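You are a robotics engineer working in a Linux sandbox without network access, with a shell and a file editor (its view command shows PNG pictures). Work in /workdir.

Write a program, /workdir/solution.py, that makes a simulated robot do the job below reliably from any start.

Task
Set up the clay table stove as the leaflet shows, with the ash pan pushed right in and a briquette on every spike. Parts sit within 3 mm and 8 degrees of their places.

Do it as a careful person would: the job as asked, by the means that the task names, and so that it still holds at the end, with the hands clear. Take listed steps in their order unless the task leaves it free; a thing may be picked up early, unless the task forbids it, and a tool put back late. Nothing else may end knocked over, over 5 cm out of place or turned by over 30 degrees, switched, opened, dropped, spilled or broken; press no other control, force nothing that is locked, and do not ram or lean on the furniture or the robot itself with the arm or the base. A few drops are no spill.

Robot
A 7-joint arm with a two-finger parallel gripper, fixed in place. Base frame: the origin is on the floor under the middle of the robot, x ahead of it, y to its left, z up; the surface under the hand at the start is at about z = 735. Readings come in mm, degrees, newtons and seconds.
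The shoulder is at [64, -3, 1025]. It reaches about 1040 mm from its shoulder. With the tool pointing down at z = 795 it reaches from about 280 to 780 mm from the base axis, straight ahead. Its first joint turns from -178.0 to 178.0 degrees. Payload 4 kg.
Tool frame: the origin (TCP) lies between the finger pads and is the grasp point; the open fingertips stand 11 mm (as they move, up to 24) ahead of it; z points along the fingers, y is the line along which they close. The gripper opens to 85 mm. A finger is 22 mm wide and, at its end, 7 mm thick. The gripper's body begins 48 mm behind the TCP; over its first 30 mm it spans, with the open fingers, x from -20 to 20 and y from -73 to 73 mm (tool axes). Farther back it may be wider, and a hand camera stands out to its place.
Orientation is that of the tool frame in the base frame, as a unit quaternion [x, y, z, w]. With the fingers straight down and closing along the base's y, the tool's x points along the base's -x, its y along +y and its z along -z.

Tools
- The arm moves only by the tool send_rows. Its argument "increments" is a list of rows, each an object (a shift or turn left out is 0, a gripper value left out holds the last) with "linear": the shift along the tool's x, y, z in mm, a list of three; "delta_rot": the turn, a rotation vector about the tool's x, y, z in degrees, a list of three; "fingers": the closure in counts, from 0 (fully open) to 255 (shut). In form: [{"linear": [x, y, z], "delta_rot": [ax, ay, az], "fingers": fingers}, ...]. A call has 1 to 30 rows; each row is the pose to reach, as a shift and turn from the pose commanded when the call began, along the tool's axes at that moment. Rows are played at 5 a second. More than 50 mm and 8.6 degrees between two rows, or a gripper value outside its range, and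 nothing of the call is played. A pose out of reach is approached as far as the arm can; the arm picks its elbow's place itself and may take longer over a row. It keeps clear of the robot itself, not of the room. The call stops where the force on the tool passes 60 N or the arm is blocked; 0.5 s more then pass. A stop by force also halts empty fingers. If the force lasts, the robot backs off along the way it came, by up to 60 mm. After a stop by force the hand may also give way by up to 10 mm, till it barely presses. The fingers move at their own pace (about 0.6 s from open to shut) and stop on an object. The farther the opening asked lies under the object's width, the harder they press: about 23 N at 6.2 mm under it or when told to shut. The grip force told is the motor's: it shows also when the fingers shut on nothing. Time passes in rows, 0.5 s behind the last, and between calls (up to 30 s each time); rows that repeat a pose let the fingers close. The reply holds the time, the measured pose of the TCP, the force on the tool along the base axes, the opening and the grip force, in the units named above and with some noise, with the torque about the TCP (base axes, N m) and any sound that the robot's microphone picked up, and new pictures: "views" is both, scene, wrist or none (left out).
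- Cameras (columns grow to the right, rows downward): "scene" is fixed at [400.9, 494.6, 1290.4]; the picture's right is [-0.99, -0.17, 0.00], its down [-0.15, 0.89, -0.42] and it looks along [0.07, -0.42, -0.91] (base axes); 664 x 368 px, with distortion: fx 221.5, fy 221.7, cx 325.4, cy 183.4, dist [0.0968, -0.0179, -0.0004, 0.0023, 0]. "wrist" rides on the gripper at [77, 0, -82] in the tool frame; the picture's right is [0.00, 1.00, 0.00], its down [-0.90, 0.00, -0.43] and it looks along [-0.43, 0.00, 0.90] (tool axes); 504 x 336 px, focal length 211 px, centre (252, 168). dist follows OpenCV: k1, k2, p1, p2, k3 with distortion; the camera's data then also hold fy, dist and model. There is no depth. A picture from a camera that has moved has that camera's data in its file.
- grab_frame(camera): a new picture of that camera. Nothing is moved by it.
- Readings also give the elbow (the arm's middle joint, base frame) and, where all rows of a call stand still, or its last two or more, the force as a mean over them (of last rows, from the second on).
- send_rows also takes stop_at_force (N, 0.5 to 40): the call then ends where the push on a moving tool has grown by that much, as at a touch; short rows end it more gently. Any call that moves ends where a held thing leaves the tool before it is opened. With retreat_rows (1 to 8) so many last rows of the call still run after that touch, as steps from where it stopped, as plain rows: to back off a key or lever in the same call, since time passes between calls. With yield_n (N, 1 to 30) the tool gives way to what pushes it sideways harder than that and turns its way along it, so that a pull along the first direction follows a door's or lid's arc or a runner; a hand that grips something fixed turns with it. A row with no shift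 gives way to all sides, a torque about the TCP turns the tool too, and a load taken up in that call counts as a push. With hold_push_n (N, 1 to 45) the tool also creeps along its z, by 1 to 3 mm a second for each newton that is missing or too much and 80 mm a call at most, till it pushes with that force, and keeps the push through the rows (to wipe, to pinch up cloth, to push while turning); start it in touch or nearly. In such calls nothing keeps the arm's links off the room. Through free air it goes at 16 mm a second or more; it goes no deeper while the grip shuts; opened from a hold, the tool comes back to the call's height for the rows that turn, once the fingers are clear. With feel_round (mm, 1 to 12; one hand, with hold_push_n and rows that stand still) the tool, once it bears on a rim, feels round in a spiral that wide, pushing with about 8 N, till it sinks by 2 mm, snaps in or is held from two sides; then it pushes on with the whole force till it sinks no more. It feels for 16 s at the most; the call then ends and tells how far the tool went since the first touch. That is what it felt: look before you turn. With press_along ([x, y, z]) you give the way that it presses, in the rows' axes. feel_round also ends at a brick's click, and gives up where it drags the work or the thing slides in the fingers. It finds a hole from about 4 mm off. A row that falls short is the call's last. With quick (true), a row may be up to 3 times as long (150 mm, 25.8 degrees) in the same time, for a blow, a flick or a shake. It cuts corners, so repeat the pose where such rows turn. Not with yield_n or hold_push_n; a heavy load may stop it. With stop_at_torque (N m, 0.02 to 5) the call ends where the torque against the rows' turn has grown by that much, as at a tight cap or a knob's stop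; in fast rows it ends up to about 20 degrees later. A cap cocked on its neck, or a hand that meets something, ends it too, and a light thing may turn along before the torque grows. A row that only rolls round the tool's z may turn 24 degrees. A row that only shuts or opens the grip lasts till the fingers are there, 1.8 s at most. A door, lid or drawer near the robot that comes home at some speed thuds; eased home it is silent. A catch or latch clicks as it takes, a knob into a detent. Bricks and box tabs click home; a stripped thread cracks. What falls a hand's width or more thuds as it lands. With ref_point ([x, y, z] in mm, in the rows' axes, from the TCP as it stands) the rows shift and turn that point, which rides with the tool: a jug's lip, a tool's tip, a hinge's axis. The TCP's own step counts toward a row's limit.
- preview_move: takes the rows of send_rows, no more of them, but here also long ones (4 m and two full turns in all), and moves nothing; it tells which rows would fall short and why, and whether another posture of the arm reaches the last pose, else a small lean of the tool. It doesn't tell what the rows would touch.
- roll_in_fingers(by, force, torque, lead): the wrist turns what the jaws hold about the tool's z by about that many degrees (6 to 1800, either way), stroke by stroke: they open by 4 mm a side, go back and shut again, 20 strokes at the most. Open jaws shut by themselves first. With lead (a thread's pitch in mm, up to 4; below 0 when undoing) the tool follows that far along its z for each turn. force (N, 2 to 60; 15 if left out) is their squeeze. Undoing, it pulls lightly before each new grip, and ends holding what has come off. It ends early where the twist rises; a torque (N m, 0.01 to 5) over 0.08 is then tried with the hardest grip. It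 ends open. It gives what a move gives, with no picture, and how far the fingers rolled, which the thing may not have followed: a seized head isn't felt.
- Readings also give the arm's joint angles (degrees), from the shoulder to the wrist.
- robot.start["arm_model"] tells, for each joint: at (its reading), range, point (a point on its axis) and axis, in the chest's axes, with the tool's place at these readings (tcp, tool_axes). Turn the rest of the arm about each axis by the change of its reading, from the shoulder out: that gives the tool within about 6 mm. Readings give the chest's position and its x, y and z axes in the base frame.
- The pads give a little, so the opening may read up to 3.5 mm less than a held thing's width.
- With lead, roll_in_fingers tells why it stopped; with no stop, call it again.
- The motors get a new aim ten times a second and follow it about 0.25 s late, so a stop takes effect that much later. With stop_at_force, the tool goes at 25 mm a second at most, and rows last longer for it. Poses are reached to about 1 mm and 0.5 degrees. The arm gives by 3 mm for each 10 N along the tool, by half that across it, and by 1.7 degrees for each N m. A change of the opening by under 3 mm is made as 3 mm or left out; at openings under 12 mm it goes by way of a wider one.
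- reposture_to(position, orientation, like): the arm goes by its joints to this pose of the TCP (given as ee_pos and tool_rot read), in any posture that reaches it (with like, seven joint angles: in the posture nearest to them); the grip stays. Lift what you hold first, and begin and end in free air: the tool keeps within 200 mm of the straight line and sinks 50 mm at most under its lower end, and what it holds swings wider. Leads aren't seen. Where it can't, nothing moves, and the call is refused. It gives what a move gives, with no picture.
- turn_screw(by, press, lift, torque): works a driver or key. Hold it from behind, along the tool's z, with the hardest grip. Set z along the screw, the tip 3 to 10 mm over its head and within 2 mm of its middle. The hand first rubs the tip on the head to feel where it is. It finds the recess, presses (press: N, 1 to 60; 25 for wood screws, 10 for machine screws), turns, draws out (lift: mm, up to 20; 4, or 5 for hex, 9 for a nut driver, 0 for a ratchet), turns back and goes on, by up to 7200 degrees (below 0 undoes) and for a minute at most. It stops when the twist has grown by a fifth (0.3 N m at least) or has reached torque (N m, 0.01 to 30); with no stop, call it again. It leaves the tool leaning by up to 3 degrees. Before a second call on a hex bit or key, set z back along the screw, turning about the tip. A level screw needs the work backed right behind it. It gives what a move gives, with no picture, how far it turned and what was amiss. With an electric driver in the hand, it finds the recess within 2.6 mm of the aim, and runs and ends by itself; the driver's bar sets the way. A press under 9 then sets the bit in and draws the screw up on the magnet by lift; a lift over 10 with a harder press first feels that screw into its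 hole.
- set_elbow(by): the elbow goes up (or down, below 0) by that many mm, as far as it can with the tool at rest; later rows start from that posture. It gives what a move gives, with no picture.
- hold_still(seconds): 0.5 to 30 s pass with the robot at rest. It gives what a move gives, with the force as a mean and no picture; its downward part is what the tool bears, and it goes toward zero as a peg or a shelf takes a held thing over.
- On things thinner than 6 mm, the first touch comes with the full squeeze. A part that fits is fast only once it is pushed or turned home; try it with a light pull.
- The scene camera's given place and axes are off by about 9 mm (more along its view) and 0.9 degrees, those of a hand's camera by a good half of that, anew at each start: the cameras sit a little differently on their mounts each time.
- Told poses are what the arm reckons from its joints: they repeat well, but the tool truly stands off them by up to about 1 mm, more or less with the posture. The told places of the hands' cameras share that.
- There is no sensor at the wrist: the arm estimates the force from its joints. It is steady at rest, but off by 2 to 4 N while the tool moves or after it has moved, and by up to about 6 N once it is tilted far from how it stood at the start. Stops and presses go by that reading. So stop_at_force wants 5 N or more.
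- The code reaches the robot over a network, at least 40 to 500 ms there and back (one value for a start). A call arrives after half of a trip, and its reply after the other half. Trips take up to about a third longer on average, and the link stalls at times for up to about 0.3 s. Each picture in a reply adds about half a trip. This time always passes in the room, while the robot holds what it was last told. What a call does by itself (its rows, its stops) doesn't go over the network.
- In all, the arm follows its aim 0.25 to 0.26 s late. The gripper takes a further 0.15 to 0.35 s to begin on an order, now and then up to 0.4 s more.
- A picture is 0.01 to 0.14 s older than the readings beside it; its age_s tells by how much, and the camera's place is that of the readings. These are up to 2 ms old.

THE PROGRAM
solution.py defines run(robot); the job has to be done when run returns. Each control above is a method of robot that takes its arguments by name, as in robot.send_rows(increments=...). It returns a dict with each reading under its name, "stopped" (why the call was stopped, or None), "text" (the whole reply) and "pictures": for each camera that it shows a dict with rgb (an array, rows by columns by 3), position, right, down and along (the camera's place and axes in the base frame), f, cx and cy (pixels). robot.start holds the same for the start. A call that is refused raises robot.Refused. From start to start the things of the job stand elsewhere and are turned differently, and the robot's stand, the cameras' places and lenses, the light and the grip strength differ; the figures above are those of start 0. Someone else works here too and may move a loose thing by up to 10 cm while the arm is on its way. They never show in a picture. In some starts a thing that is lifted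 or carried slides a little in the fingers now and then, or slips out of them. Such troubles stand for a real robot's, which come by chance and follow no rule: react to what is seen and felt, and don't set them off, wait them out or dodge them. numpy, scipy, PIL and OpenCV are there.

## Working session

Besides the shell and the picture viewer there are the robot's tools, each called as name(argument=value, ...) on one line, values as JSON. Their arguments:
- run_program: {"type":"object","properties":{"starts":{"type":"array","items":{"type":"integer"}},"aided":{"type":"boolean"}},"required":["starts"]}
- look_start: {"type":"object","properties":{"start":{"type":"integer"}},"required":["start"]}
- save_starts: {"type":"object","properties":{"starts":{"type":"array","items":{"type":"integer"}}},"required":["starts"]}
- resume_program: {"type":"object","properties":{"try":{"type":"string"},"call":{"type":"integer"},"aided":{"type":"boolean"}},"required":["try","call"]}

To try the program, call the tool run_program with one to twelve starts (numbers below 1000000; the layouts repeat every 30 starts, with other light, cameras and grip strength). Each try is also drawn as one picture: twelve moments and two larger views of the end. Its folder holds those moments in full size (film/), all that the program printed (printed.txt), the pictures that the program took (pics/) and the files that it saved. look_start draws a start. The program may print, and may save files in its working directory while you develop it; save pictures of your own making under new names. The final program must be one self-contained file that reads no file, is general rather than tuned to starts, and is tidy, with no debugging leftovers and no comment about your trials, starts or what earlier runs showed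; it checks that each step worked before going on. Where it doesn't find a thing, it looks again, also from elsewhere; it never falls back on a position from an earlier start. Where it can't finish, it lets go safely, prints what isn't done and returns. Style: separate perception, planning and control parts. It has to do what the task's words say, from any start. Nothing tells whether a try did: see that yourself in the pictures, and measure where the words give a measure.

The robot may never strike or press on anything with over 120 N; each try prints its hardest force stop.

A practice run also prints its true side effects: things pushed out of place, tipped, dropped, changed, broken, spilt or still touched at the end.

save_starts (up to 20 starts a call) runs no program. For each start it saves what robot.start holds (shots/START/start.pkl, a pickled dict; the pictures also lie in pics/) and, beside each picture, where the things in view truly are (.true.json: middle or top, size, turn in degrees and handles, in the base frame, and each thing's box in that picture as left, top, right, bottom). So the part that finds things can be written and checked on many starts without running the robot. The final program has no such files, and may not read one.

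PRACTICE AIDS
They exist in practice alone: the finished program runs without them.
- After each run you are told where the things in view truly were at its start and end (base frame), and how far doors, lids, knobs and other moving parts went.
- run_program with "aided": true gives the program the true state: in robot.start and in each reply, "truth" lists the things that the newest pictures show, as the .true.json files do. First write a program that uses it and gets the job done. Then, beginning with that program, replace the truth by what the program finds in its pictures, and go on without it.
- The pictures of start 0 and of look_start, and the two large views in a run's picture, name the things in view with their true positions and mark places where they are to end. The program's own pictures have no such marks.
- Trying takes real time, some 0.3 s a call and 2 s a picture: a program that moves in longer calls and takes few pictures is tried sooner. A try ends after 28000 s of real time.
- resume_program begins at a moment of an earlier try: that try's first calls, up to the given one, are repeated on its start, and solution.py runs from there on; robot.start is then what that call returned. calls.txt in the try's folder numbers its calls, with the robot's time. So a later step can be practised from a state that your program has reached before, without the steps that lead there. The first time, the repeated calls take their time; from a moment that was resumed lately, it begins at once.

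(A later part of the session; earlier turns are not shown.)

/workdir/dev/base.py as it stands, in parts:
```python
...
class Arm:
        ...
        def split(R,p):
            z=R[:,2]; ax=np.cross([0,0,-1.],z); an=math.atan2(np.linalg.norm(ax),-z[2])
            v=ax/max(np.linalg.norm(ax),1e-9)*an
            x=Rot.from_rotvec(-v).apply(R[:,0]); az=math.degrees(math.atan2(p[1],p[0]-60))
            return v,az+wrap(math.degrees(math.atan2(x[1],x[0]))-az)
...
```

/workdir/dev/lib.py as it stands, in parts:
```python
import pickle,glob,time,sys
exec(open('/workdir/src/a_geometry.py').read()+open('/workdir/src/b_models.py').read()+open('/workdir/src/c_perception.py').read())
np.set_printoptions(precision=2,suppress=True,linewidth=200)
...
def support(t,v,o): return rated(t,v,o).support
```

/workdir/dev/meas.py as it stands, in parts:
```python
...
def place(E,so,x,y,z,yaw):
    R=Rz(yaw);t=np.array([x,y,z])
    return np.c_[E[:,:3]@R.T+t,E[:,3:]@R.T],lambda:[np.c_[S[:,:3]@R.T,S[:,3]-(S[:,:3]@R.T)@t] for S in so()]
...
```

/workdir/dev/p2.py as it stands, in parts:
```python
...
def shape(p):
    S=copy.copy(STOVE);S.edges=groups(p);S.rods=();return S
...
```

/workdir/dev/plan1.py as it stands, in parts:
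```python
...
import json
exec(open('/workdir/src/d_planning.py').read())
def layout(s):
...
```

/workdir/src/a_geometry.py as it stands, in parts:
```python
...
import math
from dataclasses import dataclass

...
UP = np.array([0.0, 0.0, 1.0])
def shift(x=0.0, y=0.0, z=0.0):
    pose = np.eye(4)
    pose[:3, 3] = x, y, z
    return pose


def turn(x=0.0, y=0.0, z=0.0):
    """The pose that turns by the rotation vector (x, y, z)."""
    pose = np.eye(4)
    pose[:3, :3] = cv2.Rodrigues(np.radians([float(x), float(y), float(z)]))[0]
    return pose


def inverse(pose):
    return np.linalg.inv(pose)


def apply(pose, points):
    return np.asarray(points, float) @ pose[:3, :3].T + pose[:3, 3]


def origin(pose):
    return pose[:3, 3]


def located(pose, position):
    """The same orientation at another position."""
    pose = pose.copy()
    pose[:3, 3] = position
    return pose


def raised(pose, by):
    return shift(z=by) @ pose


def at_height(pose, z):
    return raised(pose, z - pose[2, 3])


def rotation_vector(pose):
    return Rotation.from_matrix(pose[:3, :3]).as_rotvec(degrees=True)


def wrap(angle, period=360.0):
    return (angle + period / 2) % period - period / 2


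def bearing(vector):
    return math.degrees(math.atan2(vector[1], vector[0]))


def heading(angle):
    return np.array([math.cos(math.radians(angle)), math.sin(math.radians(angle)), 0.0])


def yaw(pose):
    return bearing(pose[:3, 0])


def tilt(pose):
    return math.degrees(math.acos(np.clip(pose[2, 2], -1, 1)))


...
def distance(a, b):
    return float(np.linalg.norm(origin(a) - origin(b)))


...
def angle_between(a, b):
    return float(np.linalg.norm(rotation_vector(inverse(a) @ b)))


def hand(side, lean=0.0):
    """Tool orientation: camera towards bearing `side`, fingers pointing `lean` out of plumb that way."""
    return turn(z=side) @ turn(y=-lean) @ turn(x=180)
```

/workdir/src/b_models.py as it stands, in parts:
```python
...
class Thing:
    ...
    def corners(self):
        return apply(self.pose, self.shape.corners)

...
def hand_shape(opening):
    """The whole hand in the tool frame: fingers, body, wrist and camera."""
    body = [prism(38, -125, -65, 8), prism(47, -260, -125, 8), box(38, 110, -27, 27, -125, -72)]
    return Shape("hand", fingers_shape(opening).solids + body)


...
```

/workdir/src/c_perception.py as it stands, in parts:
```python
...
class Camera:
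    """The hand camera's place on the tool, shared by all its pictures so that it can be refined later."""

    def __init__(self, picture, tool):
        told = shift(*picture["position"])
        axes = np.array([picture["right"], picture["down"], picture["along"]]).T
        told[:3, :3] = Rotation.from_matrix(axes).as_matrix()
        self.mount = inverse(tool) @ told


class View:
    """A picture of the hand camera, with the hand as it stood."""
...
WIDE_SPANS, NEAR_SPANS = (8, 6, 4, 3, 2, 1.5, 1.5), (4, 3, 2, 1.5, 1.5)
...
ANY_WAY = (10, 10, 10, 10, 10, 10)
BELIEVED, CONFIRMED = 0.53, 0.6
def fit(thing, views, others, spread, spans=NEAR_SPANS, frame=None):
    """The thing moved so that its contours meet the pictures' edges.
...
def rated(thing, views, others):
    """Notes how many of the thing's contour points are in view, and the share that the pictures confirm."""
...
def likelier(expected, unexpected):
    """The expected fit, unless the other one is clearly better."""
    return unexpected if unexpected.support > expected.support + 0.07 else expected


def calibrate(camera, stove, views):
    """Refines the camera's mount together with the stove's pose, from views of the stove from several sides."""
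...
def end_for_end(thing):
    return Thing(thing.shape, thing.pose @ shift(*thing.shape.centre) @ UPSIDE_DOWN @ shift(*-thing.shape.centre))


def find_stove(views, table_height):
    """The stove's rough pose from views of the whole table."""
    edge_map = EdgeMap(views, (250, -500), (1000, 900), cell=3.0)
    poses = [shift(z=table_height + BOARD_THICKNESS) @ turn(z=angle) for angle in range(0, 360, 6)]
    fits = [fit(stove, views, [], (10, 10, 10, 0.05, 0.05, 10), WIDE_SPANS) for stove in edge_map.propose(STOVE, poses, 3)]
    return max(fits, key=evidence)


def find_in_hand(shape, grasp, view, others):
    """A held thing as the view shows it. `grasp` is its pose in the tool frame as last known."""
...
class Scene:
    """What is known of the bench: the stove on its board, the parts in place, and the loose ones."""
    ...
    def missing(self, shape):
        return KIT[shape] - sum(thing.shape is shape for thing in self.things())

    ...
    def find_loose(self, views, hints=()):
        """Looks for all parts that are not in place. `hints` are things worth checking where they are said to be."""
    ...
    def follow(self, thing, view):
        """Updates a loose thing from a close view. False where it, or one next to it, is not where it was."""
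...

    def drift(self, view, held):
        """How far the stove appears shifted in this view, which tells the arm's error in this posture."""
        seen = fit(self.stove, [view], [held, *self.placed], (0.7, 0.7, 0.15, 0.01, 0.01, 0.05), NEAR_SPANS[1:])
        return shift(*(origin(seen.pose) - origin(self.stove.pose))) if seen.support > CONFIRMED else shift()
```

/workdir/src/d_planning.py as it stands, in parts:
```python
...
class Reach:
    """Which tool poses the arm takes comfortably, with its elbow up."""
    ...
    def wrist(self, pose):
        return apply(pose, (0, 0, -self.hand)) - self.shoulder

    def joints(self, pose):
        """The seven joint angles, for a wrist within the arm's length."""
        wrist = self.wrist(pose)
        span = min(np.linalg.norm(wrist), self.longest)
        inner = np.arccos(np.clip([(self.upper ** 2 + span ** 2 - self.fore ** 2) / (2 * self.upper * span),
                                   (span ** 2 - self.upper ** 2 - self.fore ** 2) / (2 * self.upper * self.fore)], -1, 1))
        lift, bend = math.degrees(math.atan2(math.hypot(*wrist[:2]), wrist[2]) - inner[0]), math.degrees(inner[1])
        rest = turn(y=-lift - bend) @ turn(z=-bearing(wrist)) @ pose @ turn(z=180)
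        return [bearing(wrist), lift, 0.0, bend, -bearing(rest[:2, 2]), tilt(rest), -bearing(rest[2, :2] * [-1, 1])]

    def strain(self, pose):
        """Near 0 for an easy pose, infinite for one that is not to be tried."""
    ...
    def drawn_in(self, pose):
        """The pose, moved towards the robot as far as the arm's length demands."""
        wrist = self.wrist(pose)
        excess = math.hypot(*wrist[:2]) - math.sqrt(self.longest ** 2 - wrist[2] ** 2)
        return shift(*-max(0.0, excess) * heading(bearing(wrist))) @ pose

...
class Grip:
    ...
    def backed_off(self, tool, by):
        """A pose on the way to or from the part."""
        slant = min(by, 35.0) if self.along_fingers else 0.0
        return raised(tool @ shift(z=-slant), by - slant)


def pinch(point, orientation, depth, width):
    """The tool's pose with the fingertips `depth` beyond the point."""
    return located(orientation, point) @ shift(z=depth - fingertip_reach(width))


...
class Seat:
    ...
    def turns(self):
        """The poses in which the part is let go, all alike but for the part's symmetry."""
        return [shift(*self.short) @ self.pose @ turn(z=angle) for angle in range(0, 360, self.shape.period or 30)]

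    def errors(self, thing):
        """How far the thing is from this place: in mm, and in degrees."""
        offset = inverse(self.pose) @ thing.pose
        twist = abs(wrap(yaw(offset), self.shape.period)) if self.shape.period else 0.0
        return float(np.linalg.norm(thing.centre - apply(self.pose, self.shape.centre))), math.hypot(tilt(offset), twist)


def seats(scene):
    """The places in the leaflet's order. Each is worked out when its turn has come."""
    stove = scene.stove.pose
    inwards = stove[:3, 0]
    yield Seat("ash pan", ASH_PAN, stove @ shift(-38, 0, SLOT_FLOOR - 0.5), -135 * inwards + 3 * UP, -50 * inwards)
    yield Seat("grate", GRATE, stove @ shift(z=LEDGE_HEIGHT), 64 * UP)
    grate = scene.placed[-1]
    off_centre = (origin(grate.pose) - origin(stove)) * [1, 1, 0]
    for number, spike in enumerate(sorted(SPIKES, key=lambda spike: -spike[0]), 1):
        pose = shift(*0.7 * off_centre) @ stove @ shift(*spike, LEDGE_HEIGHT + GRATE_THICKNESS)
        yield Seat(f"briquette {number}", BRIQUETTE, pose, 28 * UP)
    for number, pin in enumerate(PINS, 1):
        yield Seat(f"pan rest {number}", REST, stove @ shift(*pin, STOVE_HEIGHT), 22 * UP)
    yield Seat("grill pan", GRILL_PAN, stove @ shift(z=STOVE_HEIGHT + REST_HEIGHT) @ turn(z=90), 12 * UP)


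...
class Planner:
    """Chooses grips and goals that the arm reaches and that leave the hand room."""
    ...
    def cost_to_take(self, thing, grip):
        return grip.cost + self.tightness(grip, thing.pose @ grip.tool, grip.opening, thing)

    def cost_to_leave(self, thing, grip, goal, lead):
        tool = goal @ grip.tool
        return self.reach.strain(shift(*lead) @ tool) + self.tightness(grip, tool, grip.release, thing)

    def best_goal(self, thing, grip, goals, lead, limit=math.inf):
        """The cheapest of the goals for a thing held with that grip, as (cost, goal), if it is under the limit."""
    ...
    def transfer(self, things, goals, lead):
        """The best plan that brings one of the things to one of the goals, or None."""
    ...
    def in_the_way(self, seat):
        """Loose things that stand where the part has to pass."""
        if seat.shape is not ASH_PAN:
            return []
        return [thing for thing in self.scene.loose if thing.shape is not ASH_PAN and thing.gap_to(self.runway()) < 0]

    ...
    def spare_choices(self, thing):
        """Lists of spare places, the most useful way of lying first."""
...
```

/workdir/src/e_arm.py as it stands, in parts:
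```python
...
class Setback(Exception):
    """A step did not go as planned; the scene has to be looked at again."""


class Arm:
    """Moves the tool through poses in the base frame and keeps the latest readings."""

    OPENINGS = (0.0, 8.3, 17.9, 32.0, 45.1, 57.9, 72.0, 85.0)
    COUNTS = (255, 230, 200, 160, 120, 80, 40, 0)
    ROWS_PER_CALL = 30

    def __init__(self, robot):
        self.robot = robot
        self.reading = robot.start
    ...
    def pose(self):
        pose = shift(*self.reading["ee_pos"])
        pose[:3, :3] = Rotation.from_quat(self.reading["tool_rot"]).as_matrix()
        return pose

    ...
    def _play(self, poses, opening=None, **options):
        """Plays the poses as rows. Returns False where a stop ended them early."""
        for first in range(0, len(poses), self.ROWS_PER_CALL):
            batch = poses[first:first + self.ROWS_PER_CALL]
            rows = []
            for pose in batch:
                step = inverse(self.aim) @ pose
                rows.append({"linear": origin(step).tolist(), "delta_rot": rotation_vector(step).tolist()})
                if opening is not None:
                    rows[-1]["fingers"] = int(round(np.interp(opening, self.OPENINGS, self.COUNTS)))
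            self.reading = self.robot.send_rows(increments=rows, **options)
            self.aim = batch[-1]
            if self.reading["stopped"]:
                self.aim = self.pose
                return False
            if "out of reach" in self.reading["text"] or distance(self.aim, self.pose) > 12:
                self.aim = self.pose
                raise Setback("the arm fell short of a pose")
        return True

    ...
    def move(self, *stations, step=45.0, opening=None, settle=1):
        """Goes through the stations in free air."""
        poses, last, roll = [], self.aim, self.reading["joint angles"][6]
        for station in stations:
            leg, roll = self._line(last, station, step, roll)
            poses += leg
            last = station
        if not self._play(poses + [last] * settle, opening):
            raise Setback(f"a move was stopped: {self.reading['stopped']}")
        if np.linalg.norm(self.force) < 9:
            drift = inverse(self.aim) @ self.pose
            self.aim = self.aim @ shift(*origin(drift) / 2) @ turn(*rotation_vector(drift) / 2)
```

```bash
cd /workdir; git init -q . 2>/dev/null; rm src/e_arm.py; cat > src/e_control.py <<'E'


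# =============================================================================
# Control
# =============================================================================

class Setback(Exception):
    """A step did not go as planned; the scene has to be looked at again."""


class Arm:
    """Moves the tool through poses in the base frame and keeps the latest readings."""

    OPENINGS = (0.0, 8.3, 17.9, 32.0, 45.1, 57.9, 72.0, 85.0)
    COUNTS = (255, 230, 200, 160, 120, 80, 40, 0)
    ROWS_PER_CALL = 30

    def __init__(self, robot):
        self.robot, self.reading = robot, robot.start
        self.reach = Reach(robot.start)
        self.aim = self.pose
        self.camera = Camera(robot.start["pictures"]["wrist"], self.pose)

    @property
    def pose(self):
        pose = shift(*self.reading["ee_pos"])
        pose[:3, :3] = Rotation.from_quat(self.reading["tool_rot"]).as_matrix()
        return pose

    @property
    def opening(self):
        return self.reading["opening"]

    @property
    def azimuth(self):
        return bearing(self.reach.wrist(self.aim))

    def _play(self, poses, opening=None, **options):
        """Plays the poses as rows. Returns False where a stop ended them early."""
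        for first in range(0, len(poses), self.ROWS_PER_CALL):
            batch = poses[first:first + self.ROWS_PER_CALL]
            steps = [inverse(self.aim) @ pose for pose in batch]
            rows = [{"linear": origin(step).tolist(), "delta_rot": rotation_vector(step).tolist()} for step in steps]
            if opening is not None:
                for row in rows:
                    row["fingers"] = int(round(np.interp(opening, self.OPENINGS, self.COUNTS)))
            self.reading = self.robot.send_rows(increments=rows, **options)
            self.aim = batch[-1]
            if self.reading["stopped"]:
                self.aim = self.pose
                return False
            if "out of reach" in self.reading["text"] or distance(self.aim, self.pose) > 15:
                self.aim = self.pose
                raise Setback("the arm fell short of a pose")
        return True

    def _line(self, start, end, step):
        """Poses from start to end, eased at both ends. The camera never swings through the robot's side."""
        (lean0, side0), (lean1, side1) = lean_and_side(start), lean_and_side(end)
        arm0, arm1 = (bearing(origin(pose) - self.reach.shoulder) for pose in (start, end))
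        side0, side1 = arm0 + wrap(side0 - arm0), arm1 + wrap(side1 - arm1)
        if abs(wrap(side1 - side0)) < 10:
            side1 = side0 + wrap(side1 - side0)
        swing = abs(side1 - side0) + np.linalg.norm(lean1 - lean0) * 2 + abs(side1 - side0) * np.linalg.norm(lean0) / 60
        count = max(1, math.ceil(1.6 * max(distance(start, end) / step, swing / min(8.0, step / 4))))
        poses = []
        for share in (1 - np.cos(np.pi * np.arange(1, count + 1) / count)) / 2:
            orientation = turn(z=side0 + share * (side1 - side0)) @ turn(*(lean0 + share * (lean1 - lean0))) @ hand(0)
            poses.append(self.reach.drawn_in(located(orientation, origin(start) + share * (origin(end) - origin(start)))))
        return poses

    def move(self, *stations, step=45.0, opening=None):
        """Goes through the stations in free air."""
        poses, last = [], self.aim
        for station in stations:
            if distance(last, station) + angle_between(last, station) > 0.05:
                poses += self._line(last, station, step)
                last = poses[-1]
        if not self._play(poses + [last], opening):
            raise Setback(f"a move was stopped ({self.reading['stopped']})")
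        lag = inverse(self.aim) @ self.pose
        self.aim = self.aim @ shift(*0.6 * origin(lag)) @ turn(*0.6 * rotation_vector(lag))

    def settle_at(self, pose):
        """Goes to a pose close by, and corrects until the readings agree with it."""
        for _ in range(4):
            self.move(pose, step=15)
            if distance(self.pose, pose) < 0.4 and angle_between(self.pose, pose) < 0.3:
                break

    def feel_to(self, pose, last=10.0, force=8.0):
        """Goes straight to the pose, slowly over the `last` mm. Returns False where it met something before."""
        start, length = self.aim, distance(self.aim, pose)
        slow = min(last, length)
        ways = [*np.linspace(0, length - slow, math.ceil((length - slow) / 6) + 1)[1:],
                *np.linspace(length - slow, length, math.ceil(slow / 2) + 1)[1:], length]
        swing = rotation_vector(inverse(start) @ pose)
        poses = [located(start @ turn(*share * swing), origin(start) + share * (origin(pose) - origin(start)))
                 for share in np.array(ways) / max(length, 1e-6)]
        return self._play(poses, stop_at_force=force)

    def set_opening(self, opening):
        self._play([self.aim] * 3, opening)

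    def look(self):
        self._play([self.aim], views="wrist")
        return View(self.reading["pictures"]["wrist"], self.pose, self.opening, self.camera)

    def straighten(self, height):
        """Brings the arm, by its joints, into a plain posture with the elbow up and the hand at that height."""
        for radius in (420, 480, 360):
            position = self.reach.shoulder + radius * heading(self.azimuth)
            pose = at_height(located(hand(self.azimuth, 20), position), height)
            try:
                self.reading = self.robot.reposture_to(position=origin(pose).tolist(), like=self.reach.joints(pose),
                                                       orientation=Rotation.from_matrix(pose[:3, :3]).as_quat().tolist())
            except self.robot.Refused:
                continue
            self.aim = self.pose
            return

    def camera_at(self, position, orientation):
        """The tool pose with that orientation which puts the camera at the position."""
        return located(orientation, position - apply(orientation, origin(self.camera.mount)))

    def vantage(self, target, side, away, lean=25):
        """A tool pose from which the camera, turned to that side, has the target in the middle of its picture."""
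        outwards = bearing(target - self.reach.shoulder)
        poses = []
        for extra in (0, 10, 20, 30):
            orientation = turn(*extra * heading(outwards - 90)) @ hand(side, lean)
            poses.append(self.camera_at(target - away * (orientation @ self.camera.mount)[:3, 2], orientation))
        return min(poses, key=lambda pose: round(min(self.reach.strain(pose), 99) / 3))


class Job:
    """Puts the parts in their places one after the other, and starts a step afresh where it goes wrong."""

    TABLE_HEIGHT, SURVEY_HEIGHT = 735.0, 1110.0
    SURVEY = ((530, -130, -90), (530, 90, -90), (530, 20, 90), (530, 220, 90), (530, 400, 90), (530, 560, 90))
    SECOND_SURVEY = ((420, -280, -40), (620, -150, 0), (430, 0, 0), (430, 300, 20), (650, 300, 20), (450, 600, 60))
    ATTEMPTS = 7
    HEADROOM = 22.0

    def __init__(self, robot):
        self.arm = Arm(robot)
        self.scene = self.planner = None
        self.held, self.grip, self.grasp = None, None, None
        self.hints = []
        self.done = []

    # ----- Getting about -----

    def lowest(self, tool):
        """The height of the lowest point of the hand, and of what it holds, with the tool at that pose."""
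        points = hand_shape(round(self.arm.opening)).corners
        if self.held:
            points = np.vstack([points, apply(self.grasp, self.held.shape.corners)])
        return apply(tool, points)[:, 2].min()

    def overhead(self, tool):
        """The pose, raised until it is above everything on the bench."""
        top = self.scene.top if self.scene else self.TABLE_HEIGHT + 200
        return raised(tool, max(0.0, top + self.HEADROOM - self.lowest(tool)))

    def travel(self, tool, opening=None):
        self.arm.move(self.overhead(self.arm.aim), self.overhead(tool), tool, opening=opening)

    def look_from(self, tool):
        self.travel(tool, opening=85)
        return self.arm.look()

    # ----- Finding things -----

    def sweep(self, stations):
        """Views of the bench from above, beginning at the nearer end."""
        poses = [self.arm.camera_at((x, y, self.SURVEY_HEIGHT), hand(side, 25)) for x, y, side in stations]
        if distance(self.arm.aim, poses[-1]) < distance(self.arm.aim, poses[0]):
            poses.reverse()
        return [self.look_from(pose) for pose in poses]

    def look_around(self, target, stations):
        """Views of a point; each station is the camera's side relative to the arm, its distance, and a lean."""
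        outwards = bearing(target - self.arm.reach.shoulder)
        if stations[0][0] * self.arm.reading["joint angles"][6] < 0:
            stations = stations[::-1]
        return [self.look_from(self.overhead(self.arm.vantage(target, outwards + side, away, lean)))
                for side, away, lean in stations]

    def find_bench(self):
        """Finds the stove, calibrates the camera on it, and finds the loose parts."""
        views = []
        for stations in (self.SURVEY, self.SECOND_SURVEY):
            views += self.sweep(stations)
            stove = find_stove(views, self.TABLE_HEIGHT)
            calibrate(self.arm.camera, stove, views)
            if stove.support < BELIEVED:
                continue
            self.scene = Scene(stove)
            mouth = apply(stove.pose, (0, 0, STOVE_HEIGHT))
            views += self.look_around(mouth, ((95, 200, 10), (0, 270, 30), (0, 170, 15), (-95, 200, 10)))
            calibrate(self.arm.camera, stove, views)
            if stove.support > CONFIRMED:
                self.scene = Scene(stove)
                self.planner = Planner(self.scene, self.arm.reach)
                self.scene.find_loose(views)
                return
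        raise Setback("the stove was not found")

    def find_again(self, shape):
        """Looks for the loose parts anew, from more and more places while one of that shape is not accounted for."""
        views = self.sweep(self.SURVEY)
        self.scene.find_loose(views, self.hints)
        if self.scene.missing(shape):
            mouth = apply(self.scene.stove.pose, (0, 0, STOVE_HEIGHT))
            views += self.look_around(mouth, ((80, 220, 15), (0, 200, 25), (-80, 220, 15)))
            self.scene.find_loose(views, self.hints)
        if self.scene.missing(shape):
            self.scene.find_loose(views + self.sweep(self.SECOND_SURVEY), self.hints)

    # ----- Taking and leaving -----

    def take(self, thing, grip):
        """Grips the thing after a last look from just above, and lifts it clear of its support."""
        arm, tool = self.arm, thing.pose @ grip.tool
        above = max(thing.corners[:, 2].max() + 20, self.scene.level + 75) - self.lowest(tool)
        self.travel(grip.backed_off(tool, above), opening=grip.opening)
        if not self.scene.follow(thing, arm.look()):
            raise Setback(f"things are not where they were around the {thing.shape.name}")
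        if self.planner.cost_to_take(thing, grip) == math.inf:
            raise Setback(f"there is no room to take the {thing.shape.name} that way")
        tool = thing.pose @ grip.tool
        arm.settle_at(grip.backed_off(tool, above))
        if grip.along_fingers:
            arm.feel_to(grip.backed_off(tool, 35), last=0)
        arm.feel_to(tool, last=8)
        if distance(arm.pose, tool) > 4:
            self.back_off(grip)
            raise Setback(f"the hand met something on its way to the {thing.shape.name}")
        arm.set_opening(0)
        if not grip.width - 6 < arm.opening < grip.width + 6 or arm.opening < 1.5:
            arm.set_opening(grip.opening)
            self.back_off(grip)
            raise Setback(f"the fingers did not close on the {thing.shape.name}")
        self.held, self.grip, self.grasp = thing, grip, inverse(arm.pose) @ thing.pose
        self.grasp[1, 3] = inverse(grip.tool)[1, 3]
        self.scene.loose.remove(thing)
        arm.move(raised(arm.aim, 30), step=12)

    def back_off(self, grip):
        self.arm.move(grip.backed_off(self.arm.aim, 35), grip.backed_off(self.arm.aim, 65), step=20)

    def check_hold(self):
        if self.arm.opening < max(1.5, self.grip.width - 8):
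            raise Setback(f"the {self.held.shape.name} slipped out of the fingers")

    def measure_grasp(self):
        """Sees how the part sits in the fingers now. Returns the stove's apparent shift in the same picture."""
        view = self.arm.look()
        self.check_hold()
        found = find_in_hand(self.held.shape, self.grasp, view, self.scene.things())
        if found.support > BELIEVED:
            self.grasp = inverse(self.arm.pose) @ found.pose
        return self.scene.drift(view, found)

    def tool_for(self, pose):
        """The tool pose that gives the held part that pose."""
        return pose @ inverse(self.grasp)

    def line_up(self, goal, lead):
        """Brings the held part to its lead in front of the goal. Returns the goal as the camera has it there."""
        arm = self.arm
        drift = self.measure_grasp()
        for _ in range(3):
            tool = self.tool_for(drift @ shift(*lead) @ goal)
            arm.move(at_height(tool, max(tool[2, 3], arm.aim[2, 3])), step=20)
            if distance(arm.aim, tool) > 3 and not arm.feel_to(tool, last=0):
                arm.move(raised(arm.aim, 25), step=15)
            drift = self.measure_grasp()
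            if distance(self.tool_for(drift @ shift(*lead) @ goal), arm.pose) < 3:
                break
        else:
            raise Setback(f"the {self.held.shape.name} could not be lined up")
        grip = replace(self.grip, tool=inverse(self.grasp))
        if self.planner.cost_to_leave(None, grip, goal, lead) == math.inf:
            raise Setback(f"the {self.held.shape.name} sits too badly in the fingers")
        arm.settle_at(self.tool_for(drift @ shift(*lead) @ goal))
        return drift @ goal

    def put(self, goal, lead):
        """Carries the held part to the goal, feels it home and lets go of it."""
        arm = self.arm
        self.travel(self.overhead(self.tool_for(shift(*lead) @ goal)))
        for nudge in ((0, 0), (0, 0), (1.2, 0), (-1.2, 0), (0, 1.2), (0, -1.2)):
            seen = shift(*nudge) @ self.line_up(goal, lead)
            start, end = self.tool_for(shift(*nudge) @ shift(*lead) @ shift(*np.negative(nudge)) @ seen), self.tool_for(seen)
            if any(nudge):
                arm.settle_at(start)
            sideways = math.hypot(*lead[:2]) > 1
            if not sideways or arm.feel_to(raised(end, lead[2]), last=0, force=10):
                arm.feel_to(raised(end, -0.8), last=min(lead[2], 26))
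            self.check_hold()
            if distance(arm.pose, end) < 4:
                return self.let_go()
            arm.move(start, step=15)
        raise Setback(f"the {self.held.shape.name} would not go into its place")

    def let_go(self):
        """Opens the fingers and backs off. Returns the thing where it was left."""
        thing = Thing(self.held.shape, self.arm.pose @ self.grasp)
        self.hints, self.held = [thing], None
        self.arm.set_opening(self.grip.release)
        self.back_off(self.grip)
        return thing

    def set_aside(self, thing):
        """Puts a loose thing on a free spot, better placed for what is to come."""
        plan = self.planner.set_aside(thing)
        if not plan:
            raise Setback(f"there is no way to take the {thing.shape.name}")
        self.take(thing, plan.grip)
        self.scene.loose.append(self.scene.standing(self.put(plan.goal, 20 * UP)))

    def put_back(self):
        """Puts the held part on a free spot."""
        self.arm.move(self.overhead(self.arm.aim), step=20)
        self.measure_grasp()
        self.held.pose = self.arm.pose @ self.grasp
        grip = replace(self.grip, tool=inverse(self.grasp))
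        for places in self.planner.spare_choices(self.held):
            _, goal = self.planner.best_goal(None, grip, places, 20 * UP)
            if goal is not None:
                self.travel(self.tool_for(raised(goal, 25)))
                self.arm.feel_to(self.tool_for(raised(goal, -3)), last=28)
                self.let_go()
                return

    # ----- The steps of the leaflet -----

    def push_home(self, thing, seat):
        """Pushes the ash pan, which lies in its slot, right in with the shut fingers."""
        arm = self.arm

        def behind(pose, gap):
            return pose @ pinch((-107 - gap, 0, 7), hand(0, 40), 0, 0)

        start = behind(shift(*(origin(thing.pose) - origin(seat.pose)) * [1, 1, 0]) @ seat.pose, 12)
        self.travel(raised(start, 45), opening=0)
        if not arm.feel_to(start, last=0):
            raise Setback("the hand met something behind the ash pan")
        arm.feel_to(behind(seat.pose, -8), last=24)
        arm.move(shift(*-20 * seat.pose[:3, 0]) @ arm.aim, step=15)

    def inspect(self, seat, thing):
        """The part as it is seen now, near its place."""
        if seat.shape in (BRIQUETTE, REST):
            self.arm.set_opening(85)
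            views = [self.arm.look()]
        else:
            views = self.look_around(apply(seat.pose, seat.shape.centre), ((40, 270, 25), (-40, 250, 20)))
        return self.scene.seated(thing, views)

    def attempt(self, seat):
        """One try at a step. Returns True where the part is seen to be in its place."""
        scene, planner = self.scene, self.planner
        for blocker in planner.in_the_way(seat):
            self.set_aside(blocker)
        things = [thing for thing in scene.loose if thing.shape is seat.shape]
        if not things:
            raise Setback(f"no {seat.shape.name} was found")
        thing = min(things, key=seat.errors)
        if seat.is_entered(thing):
            scene.loose.remove(thing)
        else:
            plan = planner.transfer([thing for thing in things if tilt(thing.pose) < 25], seat.turns(), seat.lead)
            if not plan:
                self.set_aside(things[0])
                return False
            self.take(plan.thing, plan.grip)
            thing = self.put(plan.goal, seat.lead)
        if seat.shape is ASH_PAN:
            self.push_home(thing, seat)
            thing = Thing(ASH_PAN, seat.pose)
        self.hints = [thing]
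        thing = self.inspect(seat, thing)
        if thing.support < CONFIRMED:
            raise Setback(f"the {seat.shape.name} is not seen in its place")
        (scene.placed if seat.is_filled(thing) else scene.loose).append(thing)
        return seat.is_filled(thing)

    def free_hand(self):
        """Leaves the hand empty and above the bench."""
        if self.held and self.arm.opening > max(1.5, self.grip.width - 8):
            self.put_back()
        elif self.held:
            self.hints, self.held = [Thing(self.held.shape, self.arm.pose @ self.grasp)], None
        self.arm.move(self.overhead(self.arm.aim), step=20)

    def complete(self, seat):
        upset = False
        for _ in range(self.ATTEMPTS):
            try:
                if upset:
                    self.free_hand()
                    self.find_again(seat.shape)
                    upset = False
                if self.attempt(seat):
                    return
            except Setback as setback:
                print(f"{seat.name}: {setback}")
                upset = True
        raise Setback(f"the {seat.name} could not be put in its place")

    def set_up(self):
        self.arm.straighten(max(self.arm.pose[2, 3], 1075))
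        self.find_bench()
        for seat in seats(self.scene):
            self.complete(seat)
            self.done.append(seat.name)


def run(robot):
    job = Job(robot)
    try:
        job.set_up()
        print("The stove is set up.")
    except (Setback, robot.Refused) as trouble:
        print(f"Stopped: {trouble}. In place: {', '.join(job.done) or 'nothing'}. The other parts are not.")
    try:
        job.free_hand()
    except (Setback, robot.Refused) as trouble:
        print(f"The hand could not be freed: {trouble}.")
E
python - <<'E'
s=open('/workdir/src/a_geometry.py').read()
s=s.replace("from dataclasses import dataclass","from dataclasses import dataclass, replace")
s+='''

def lean_and_side(pose):
    """Splits a tool orientation into a lean (a level rotation vector, as seen from the side) and the camera's side."""
    axis = np.cross(-UP, pose[:3, 2])
    size = np.linalg.norm(axis)
    lean = axis / max(size, 1e-9) * math.degrees(math.atan2(size, -pose[2, 2]))
    side = yaw(turn(*-lean) @ pose)
    return apply(turn(z=-side), lean), side
'''
open('/workdir/src/a_geometry.py','w').write(s)
s=open('/workdir/src/d_planning.py').read()
s=s.replace('''

def seats(scene):''','''
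    def is_filled(self, thing):
        away, askew = self.errors(thing)
        return away < 2.2 and askew < 5.5

    def is_entered(self, thing):
        """Whether the thing needs no more carrying: it is in place, or it is the ash pan part way into its slot."""
        x, y, z = origin(inverse(self.pose) @ thing.pose)
        sliding = self.shape is ASH_PAN and x > -75 and math.hypot(y, z) < 6 and self.errors(thing)[1] < 6
        return sliding or self.is_filled(thing)


def seats(scene):''')
open('/workdir/src/d_planning.py','w').write(s)
s=open('/workdir/src/c_perception.py').read()
s=s.replace('''    def drift(self''','''    def standing(self, thing):
        """A briquette is the same either end up; other things are left as they are."""
        return end_for_end(thing) if thing.shape is BRIQUETTE and tilt(thing.pose) > 90 else thing

    def seated(self, thing, views):
        """A part that was just left on the stove, as the views show it."""
        others = self.things()
        found = likelier(fit(thing, views, others, (3, 3, 0.3, 0.3, 0.3, 3)), fit(thing, views, others, ANY_WAY, WIDE_SPANS))
        found.pose = inverse(self.drift(views[-1], found)) @ found.pose
        return found

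    def drift(self''')
open('/workdir/src/c_perception.py','w').write(s)
E
cat > dev/probe.py <<'E'


# ---- development probe ----
import pickle, time as _time
np.set_printoptions(precision=1, suppress=True, linewidth=200)
_LOG = open('log.txt', 'w')
_J = [None]
def _log(*a):
    t = _J[0].arm.reading['t'] if _J[0] else 0
    print(f'[{t:6.1f} c{_N[0]}]', *a, file=_LOG, flush=True)
_N = [0]; _VIEWS = []
_print = print
def print(*a, **k):
    _print(*a, **k)
    if 'file' not in k: _log('!!', *a)
def _wrap(cls, name, after):
    f = getattr(cls, name) if cls else globals()[name]
    def g(*a, **k):
        r = f(*a, **k); after(r, *a, **k); return r
    if cls: setattr(cls, name, g)
    else: globals()[name] = g
def _d(t): return f'{t.shape.name} {t.centre} tilt {tilt(t.pose):.1f} yaw {yaw(t.pose):.1f} sup {t.support:.2f}/{t.shown}'
def _truth(arm, t):
    T = [x for x in arm.reading.get('truth') or [] if t.shape.name in x['name']]
    if not T: return ''
    x = min(T, key=lambda x: np.linalg.norm(t.centre - x['centre'])); return f" ERR {t.centre - x['centre']} tt {x['tilt']}"
class _Robot:
    def __init__(s, r): s._r = r; s.start = r.start; s.Refused = r.Refused
    def __getattr__(s, n):
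        def f(**k):
            _N[0] += 1; r = getattr(s._r, n)(**k)
            extra = [l for l in r['text'].split('\n') if not l.startswith(('t:', 'ee_pos', 'tool_rot', 'contact_force', 'wrist_torque', 'opening', 'finger_force', 'joint angles', 'elbow', 'chest', 'joints allow', 'picture', 'wrist', 'truth', 'mean'))]
            if r['stopped'] or extra: _log('  reply', r['stopped'], r['ee_pos'], r['contact_force'], r['opening'], ' | '.join(extra)[:260])
            return r
        return f
def _looked(v, arm):
    _VIEWS.append(dict(image=arm.reading['pictures']['wrist'], tool=arm.pose, opening=arm.opening, mount=arm.camera.mount, truth=arm.reading.get('truth'), call=_N[0]))
_wrap(Arm, 'look', _looked)
_wrap(Job, '__init__', lambda r, j, robot: _J.__setitem__(0, j))
_wrap(Scene, 'find_loose', lambda r, s, *a: _log('found (v%d)' % (len(_VIEWS) - 1), _d(s.stove), *['\n      ' + _d(t) for t in s.loose]))
_wrap(Scene, 'follow', lambda r, s, t, v: _log('follow v%d' % (len(_VIEWS) - 1), r, _d(rated(t, [v], s.things(t))), _truth(_J[0].arm, t)))
_wrap(Scene, 'seated', lambda r, s, t, v: _log('seated v%d' % (len(_VIEWS) - 1), _d(r), 'moved', r.centre - t.centre, _truth(_J[0].arm, r)))
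_wrap(Scene, 'drift', lambda r, s, v, h: np.linalg.norm(origin(r)) > 1.0 and _log('   drift', origin(r)))
_wrap(Seat, 'is_filled', lambda r, s, t: s.errors(t)[0] < 20 and _log('   errors', s.name, np.array(s.errors(t))))
def _inhand(r, shape, grasp, v, o):
    old = Thing(shape, v.hand.pose @ grasp); R = v.hand.pose[:3, :3]
    _log('in hand v%d' % (len(_VIEWS) - 1), f'{shape.name} sup {r.support:.2f}/{r.shown} slide', R.T @ (r.centre - old.centre), rotation_vector(inverse(v.hand.pose) @ r.pose @ inverse(old.pose) @ v.hand.pose), f'w {_J[0].arm.opening}', _truth(_J[0].arm, r))
_wrap(None, 'find_in_hand', _inhand)
_wrap(Planner, 'transfer', lambda r, *a: _log('plan', r and (r.thing.shape.name, r.thing.centre, round(r.cost, 1), lean_and_side(r.thing.pose @ r.grip.tool), lean_and_side(r.goal @ r.grip.tool)[1], r.grip.opening)))
_f = Job.let_go
def _lg(j):
    _log('let go', j.held.shape.name, Thing(j.held.shape, j.arm.pose @ j.grasp).centre, j.arm.reading['contact_force'], j.arm.reading['joint angles']); return _f(j)
Job.let_go = _lg
_run = run
def run(robot):
    try: _run(_Robot(robot))
    finally:
        _log('end', _time.process_time()); pickle.dump(_VIEWS, open('views.pkl', 'wb'))
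E
cat > build.sh <<'E'
#!/bin/sh
cd /workdir; cat src/a_*.py src/b_*.py src/c_*.py src/d_*.py src/e_*.py $1 > solution.py; python -m py_compile solution.py && wc -l solution.py
E
chmod +x build.sh; ./build.sh dev/probe.py
```

```text
1515 solution.py
```

run_program(starts=[30], aided=true)

```text
start 30: the program ran to its end; ended at 707 s after 334 calls; force stops 0; side effects: none; picture: runs/018_start30/film.png
truly, at the start (base frame, mm): ash pan middle [540.0, 111.0, 760.0], turned 0.0 degrees; spiked grate middle [702.0, 59.0, 776.0], turned -60.0 degrees; short charcoal briquette middle [506.0, -113.0, 771.0], turned 32.0 degrees; short charcoal briquette middle [595.0, -96.0, 771.0], turned -79.0 degrees; short charcoal briquette middle [665.0, -96.0, 771.0], turned -68.0 degrees; short charcoal briquette middle [735.0, -96.0, 771.0], turned -57.0 degrees; short charcoal briquette middle [520.0, -26.0, 771.0], turned -46.0 degrees; short charcoal briquette middle [588.0, -31.0, 771.0], turned -35.0 degrees; pan rest middle [566.0, 461.0, 758.0], turned 67.0 degrees; pan rest middle [460.0, 510.0, 748.0], turned 141.0 degrees; pan rest middle [508.0, 372.0, 758.0], turned -90.0 degrees; domed grill pan middle [635.0, 660.0, 775.0], turned -90.0 degrees; clay table stove middle [672.0, 294.0, 801.0], turned -90.0 degrees; stove kit board middle [640.0, 294.0, 748.0], turned -90.0 degrees
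truly, at the end (base frame, mm): ash pan middle [634.0, 294.0, 772.0], turned -90.0 degrees; short charcoal briquette middle [644.0, 247.0, 822.0], turned 30.0 degrees; pan rest middle [672.0, 195.0, 858.0], turned 171.0 degrees; domed grill pan middle [673.0, 294.0, 901.0], turned -90.0 degrees; clay table stove middle [672.0, 294.0, 801.0], turned -90.0 degrees; stove kit board middle [640.0, 294.0, 748.0], turned -90.0 degrees
pan rest 1: the pan rest sits too badly in the fingers
The stove is set up.
```

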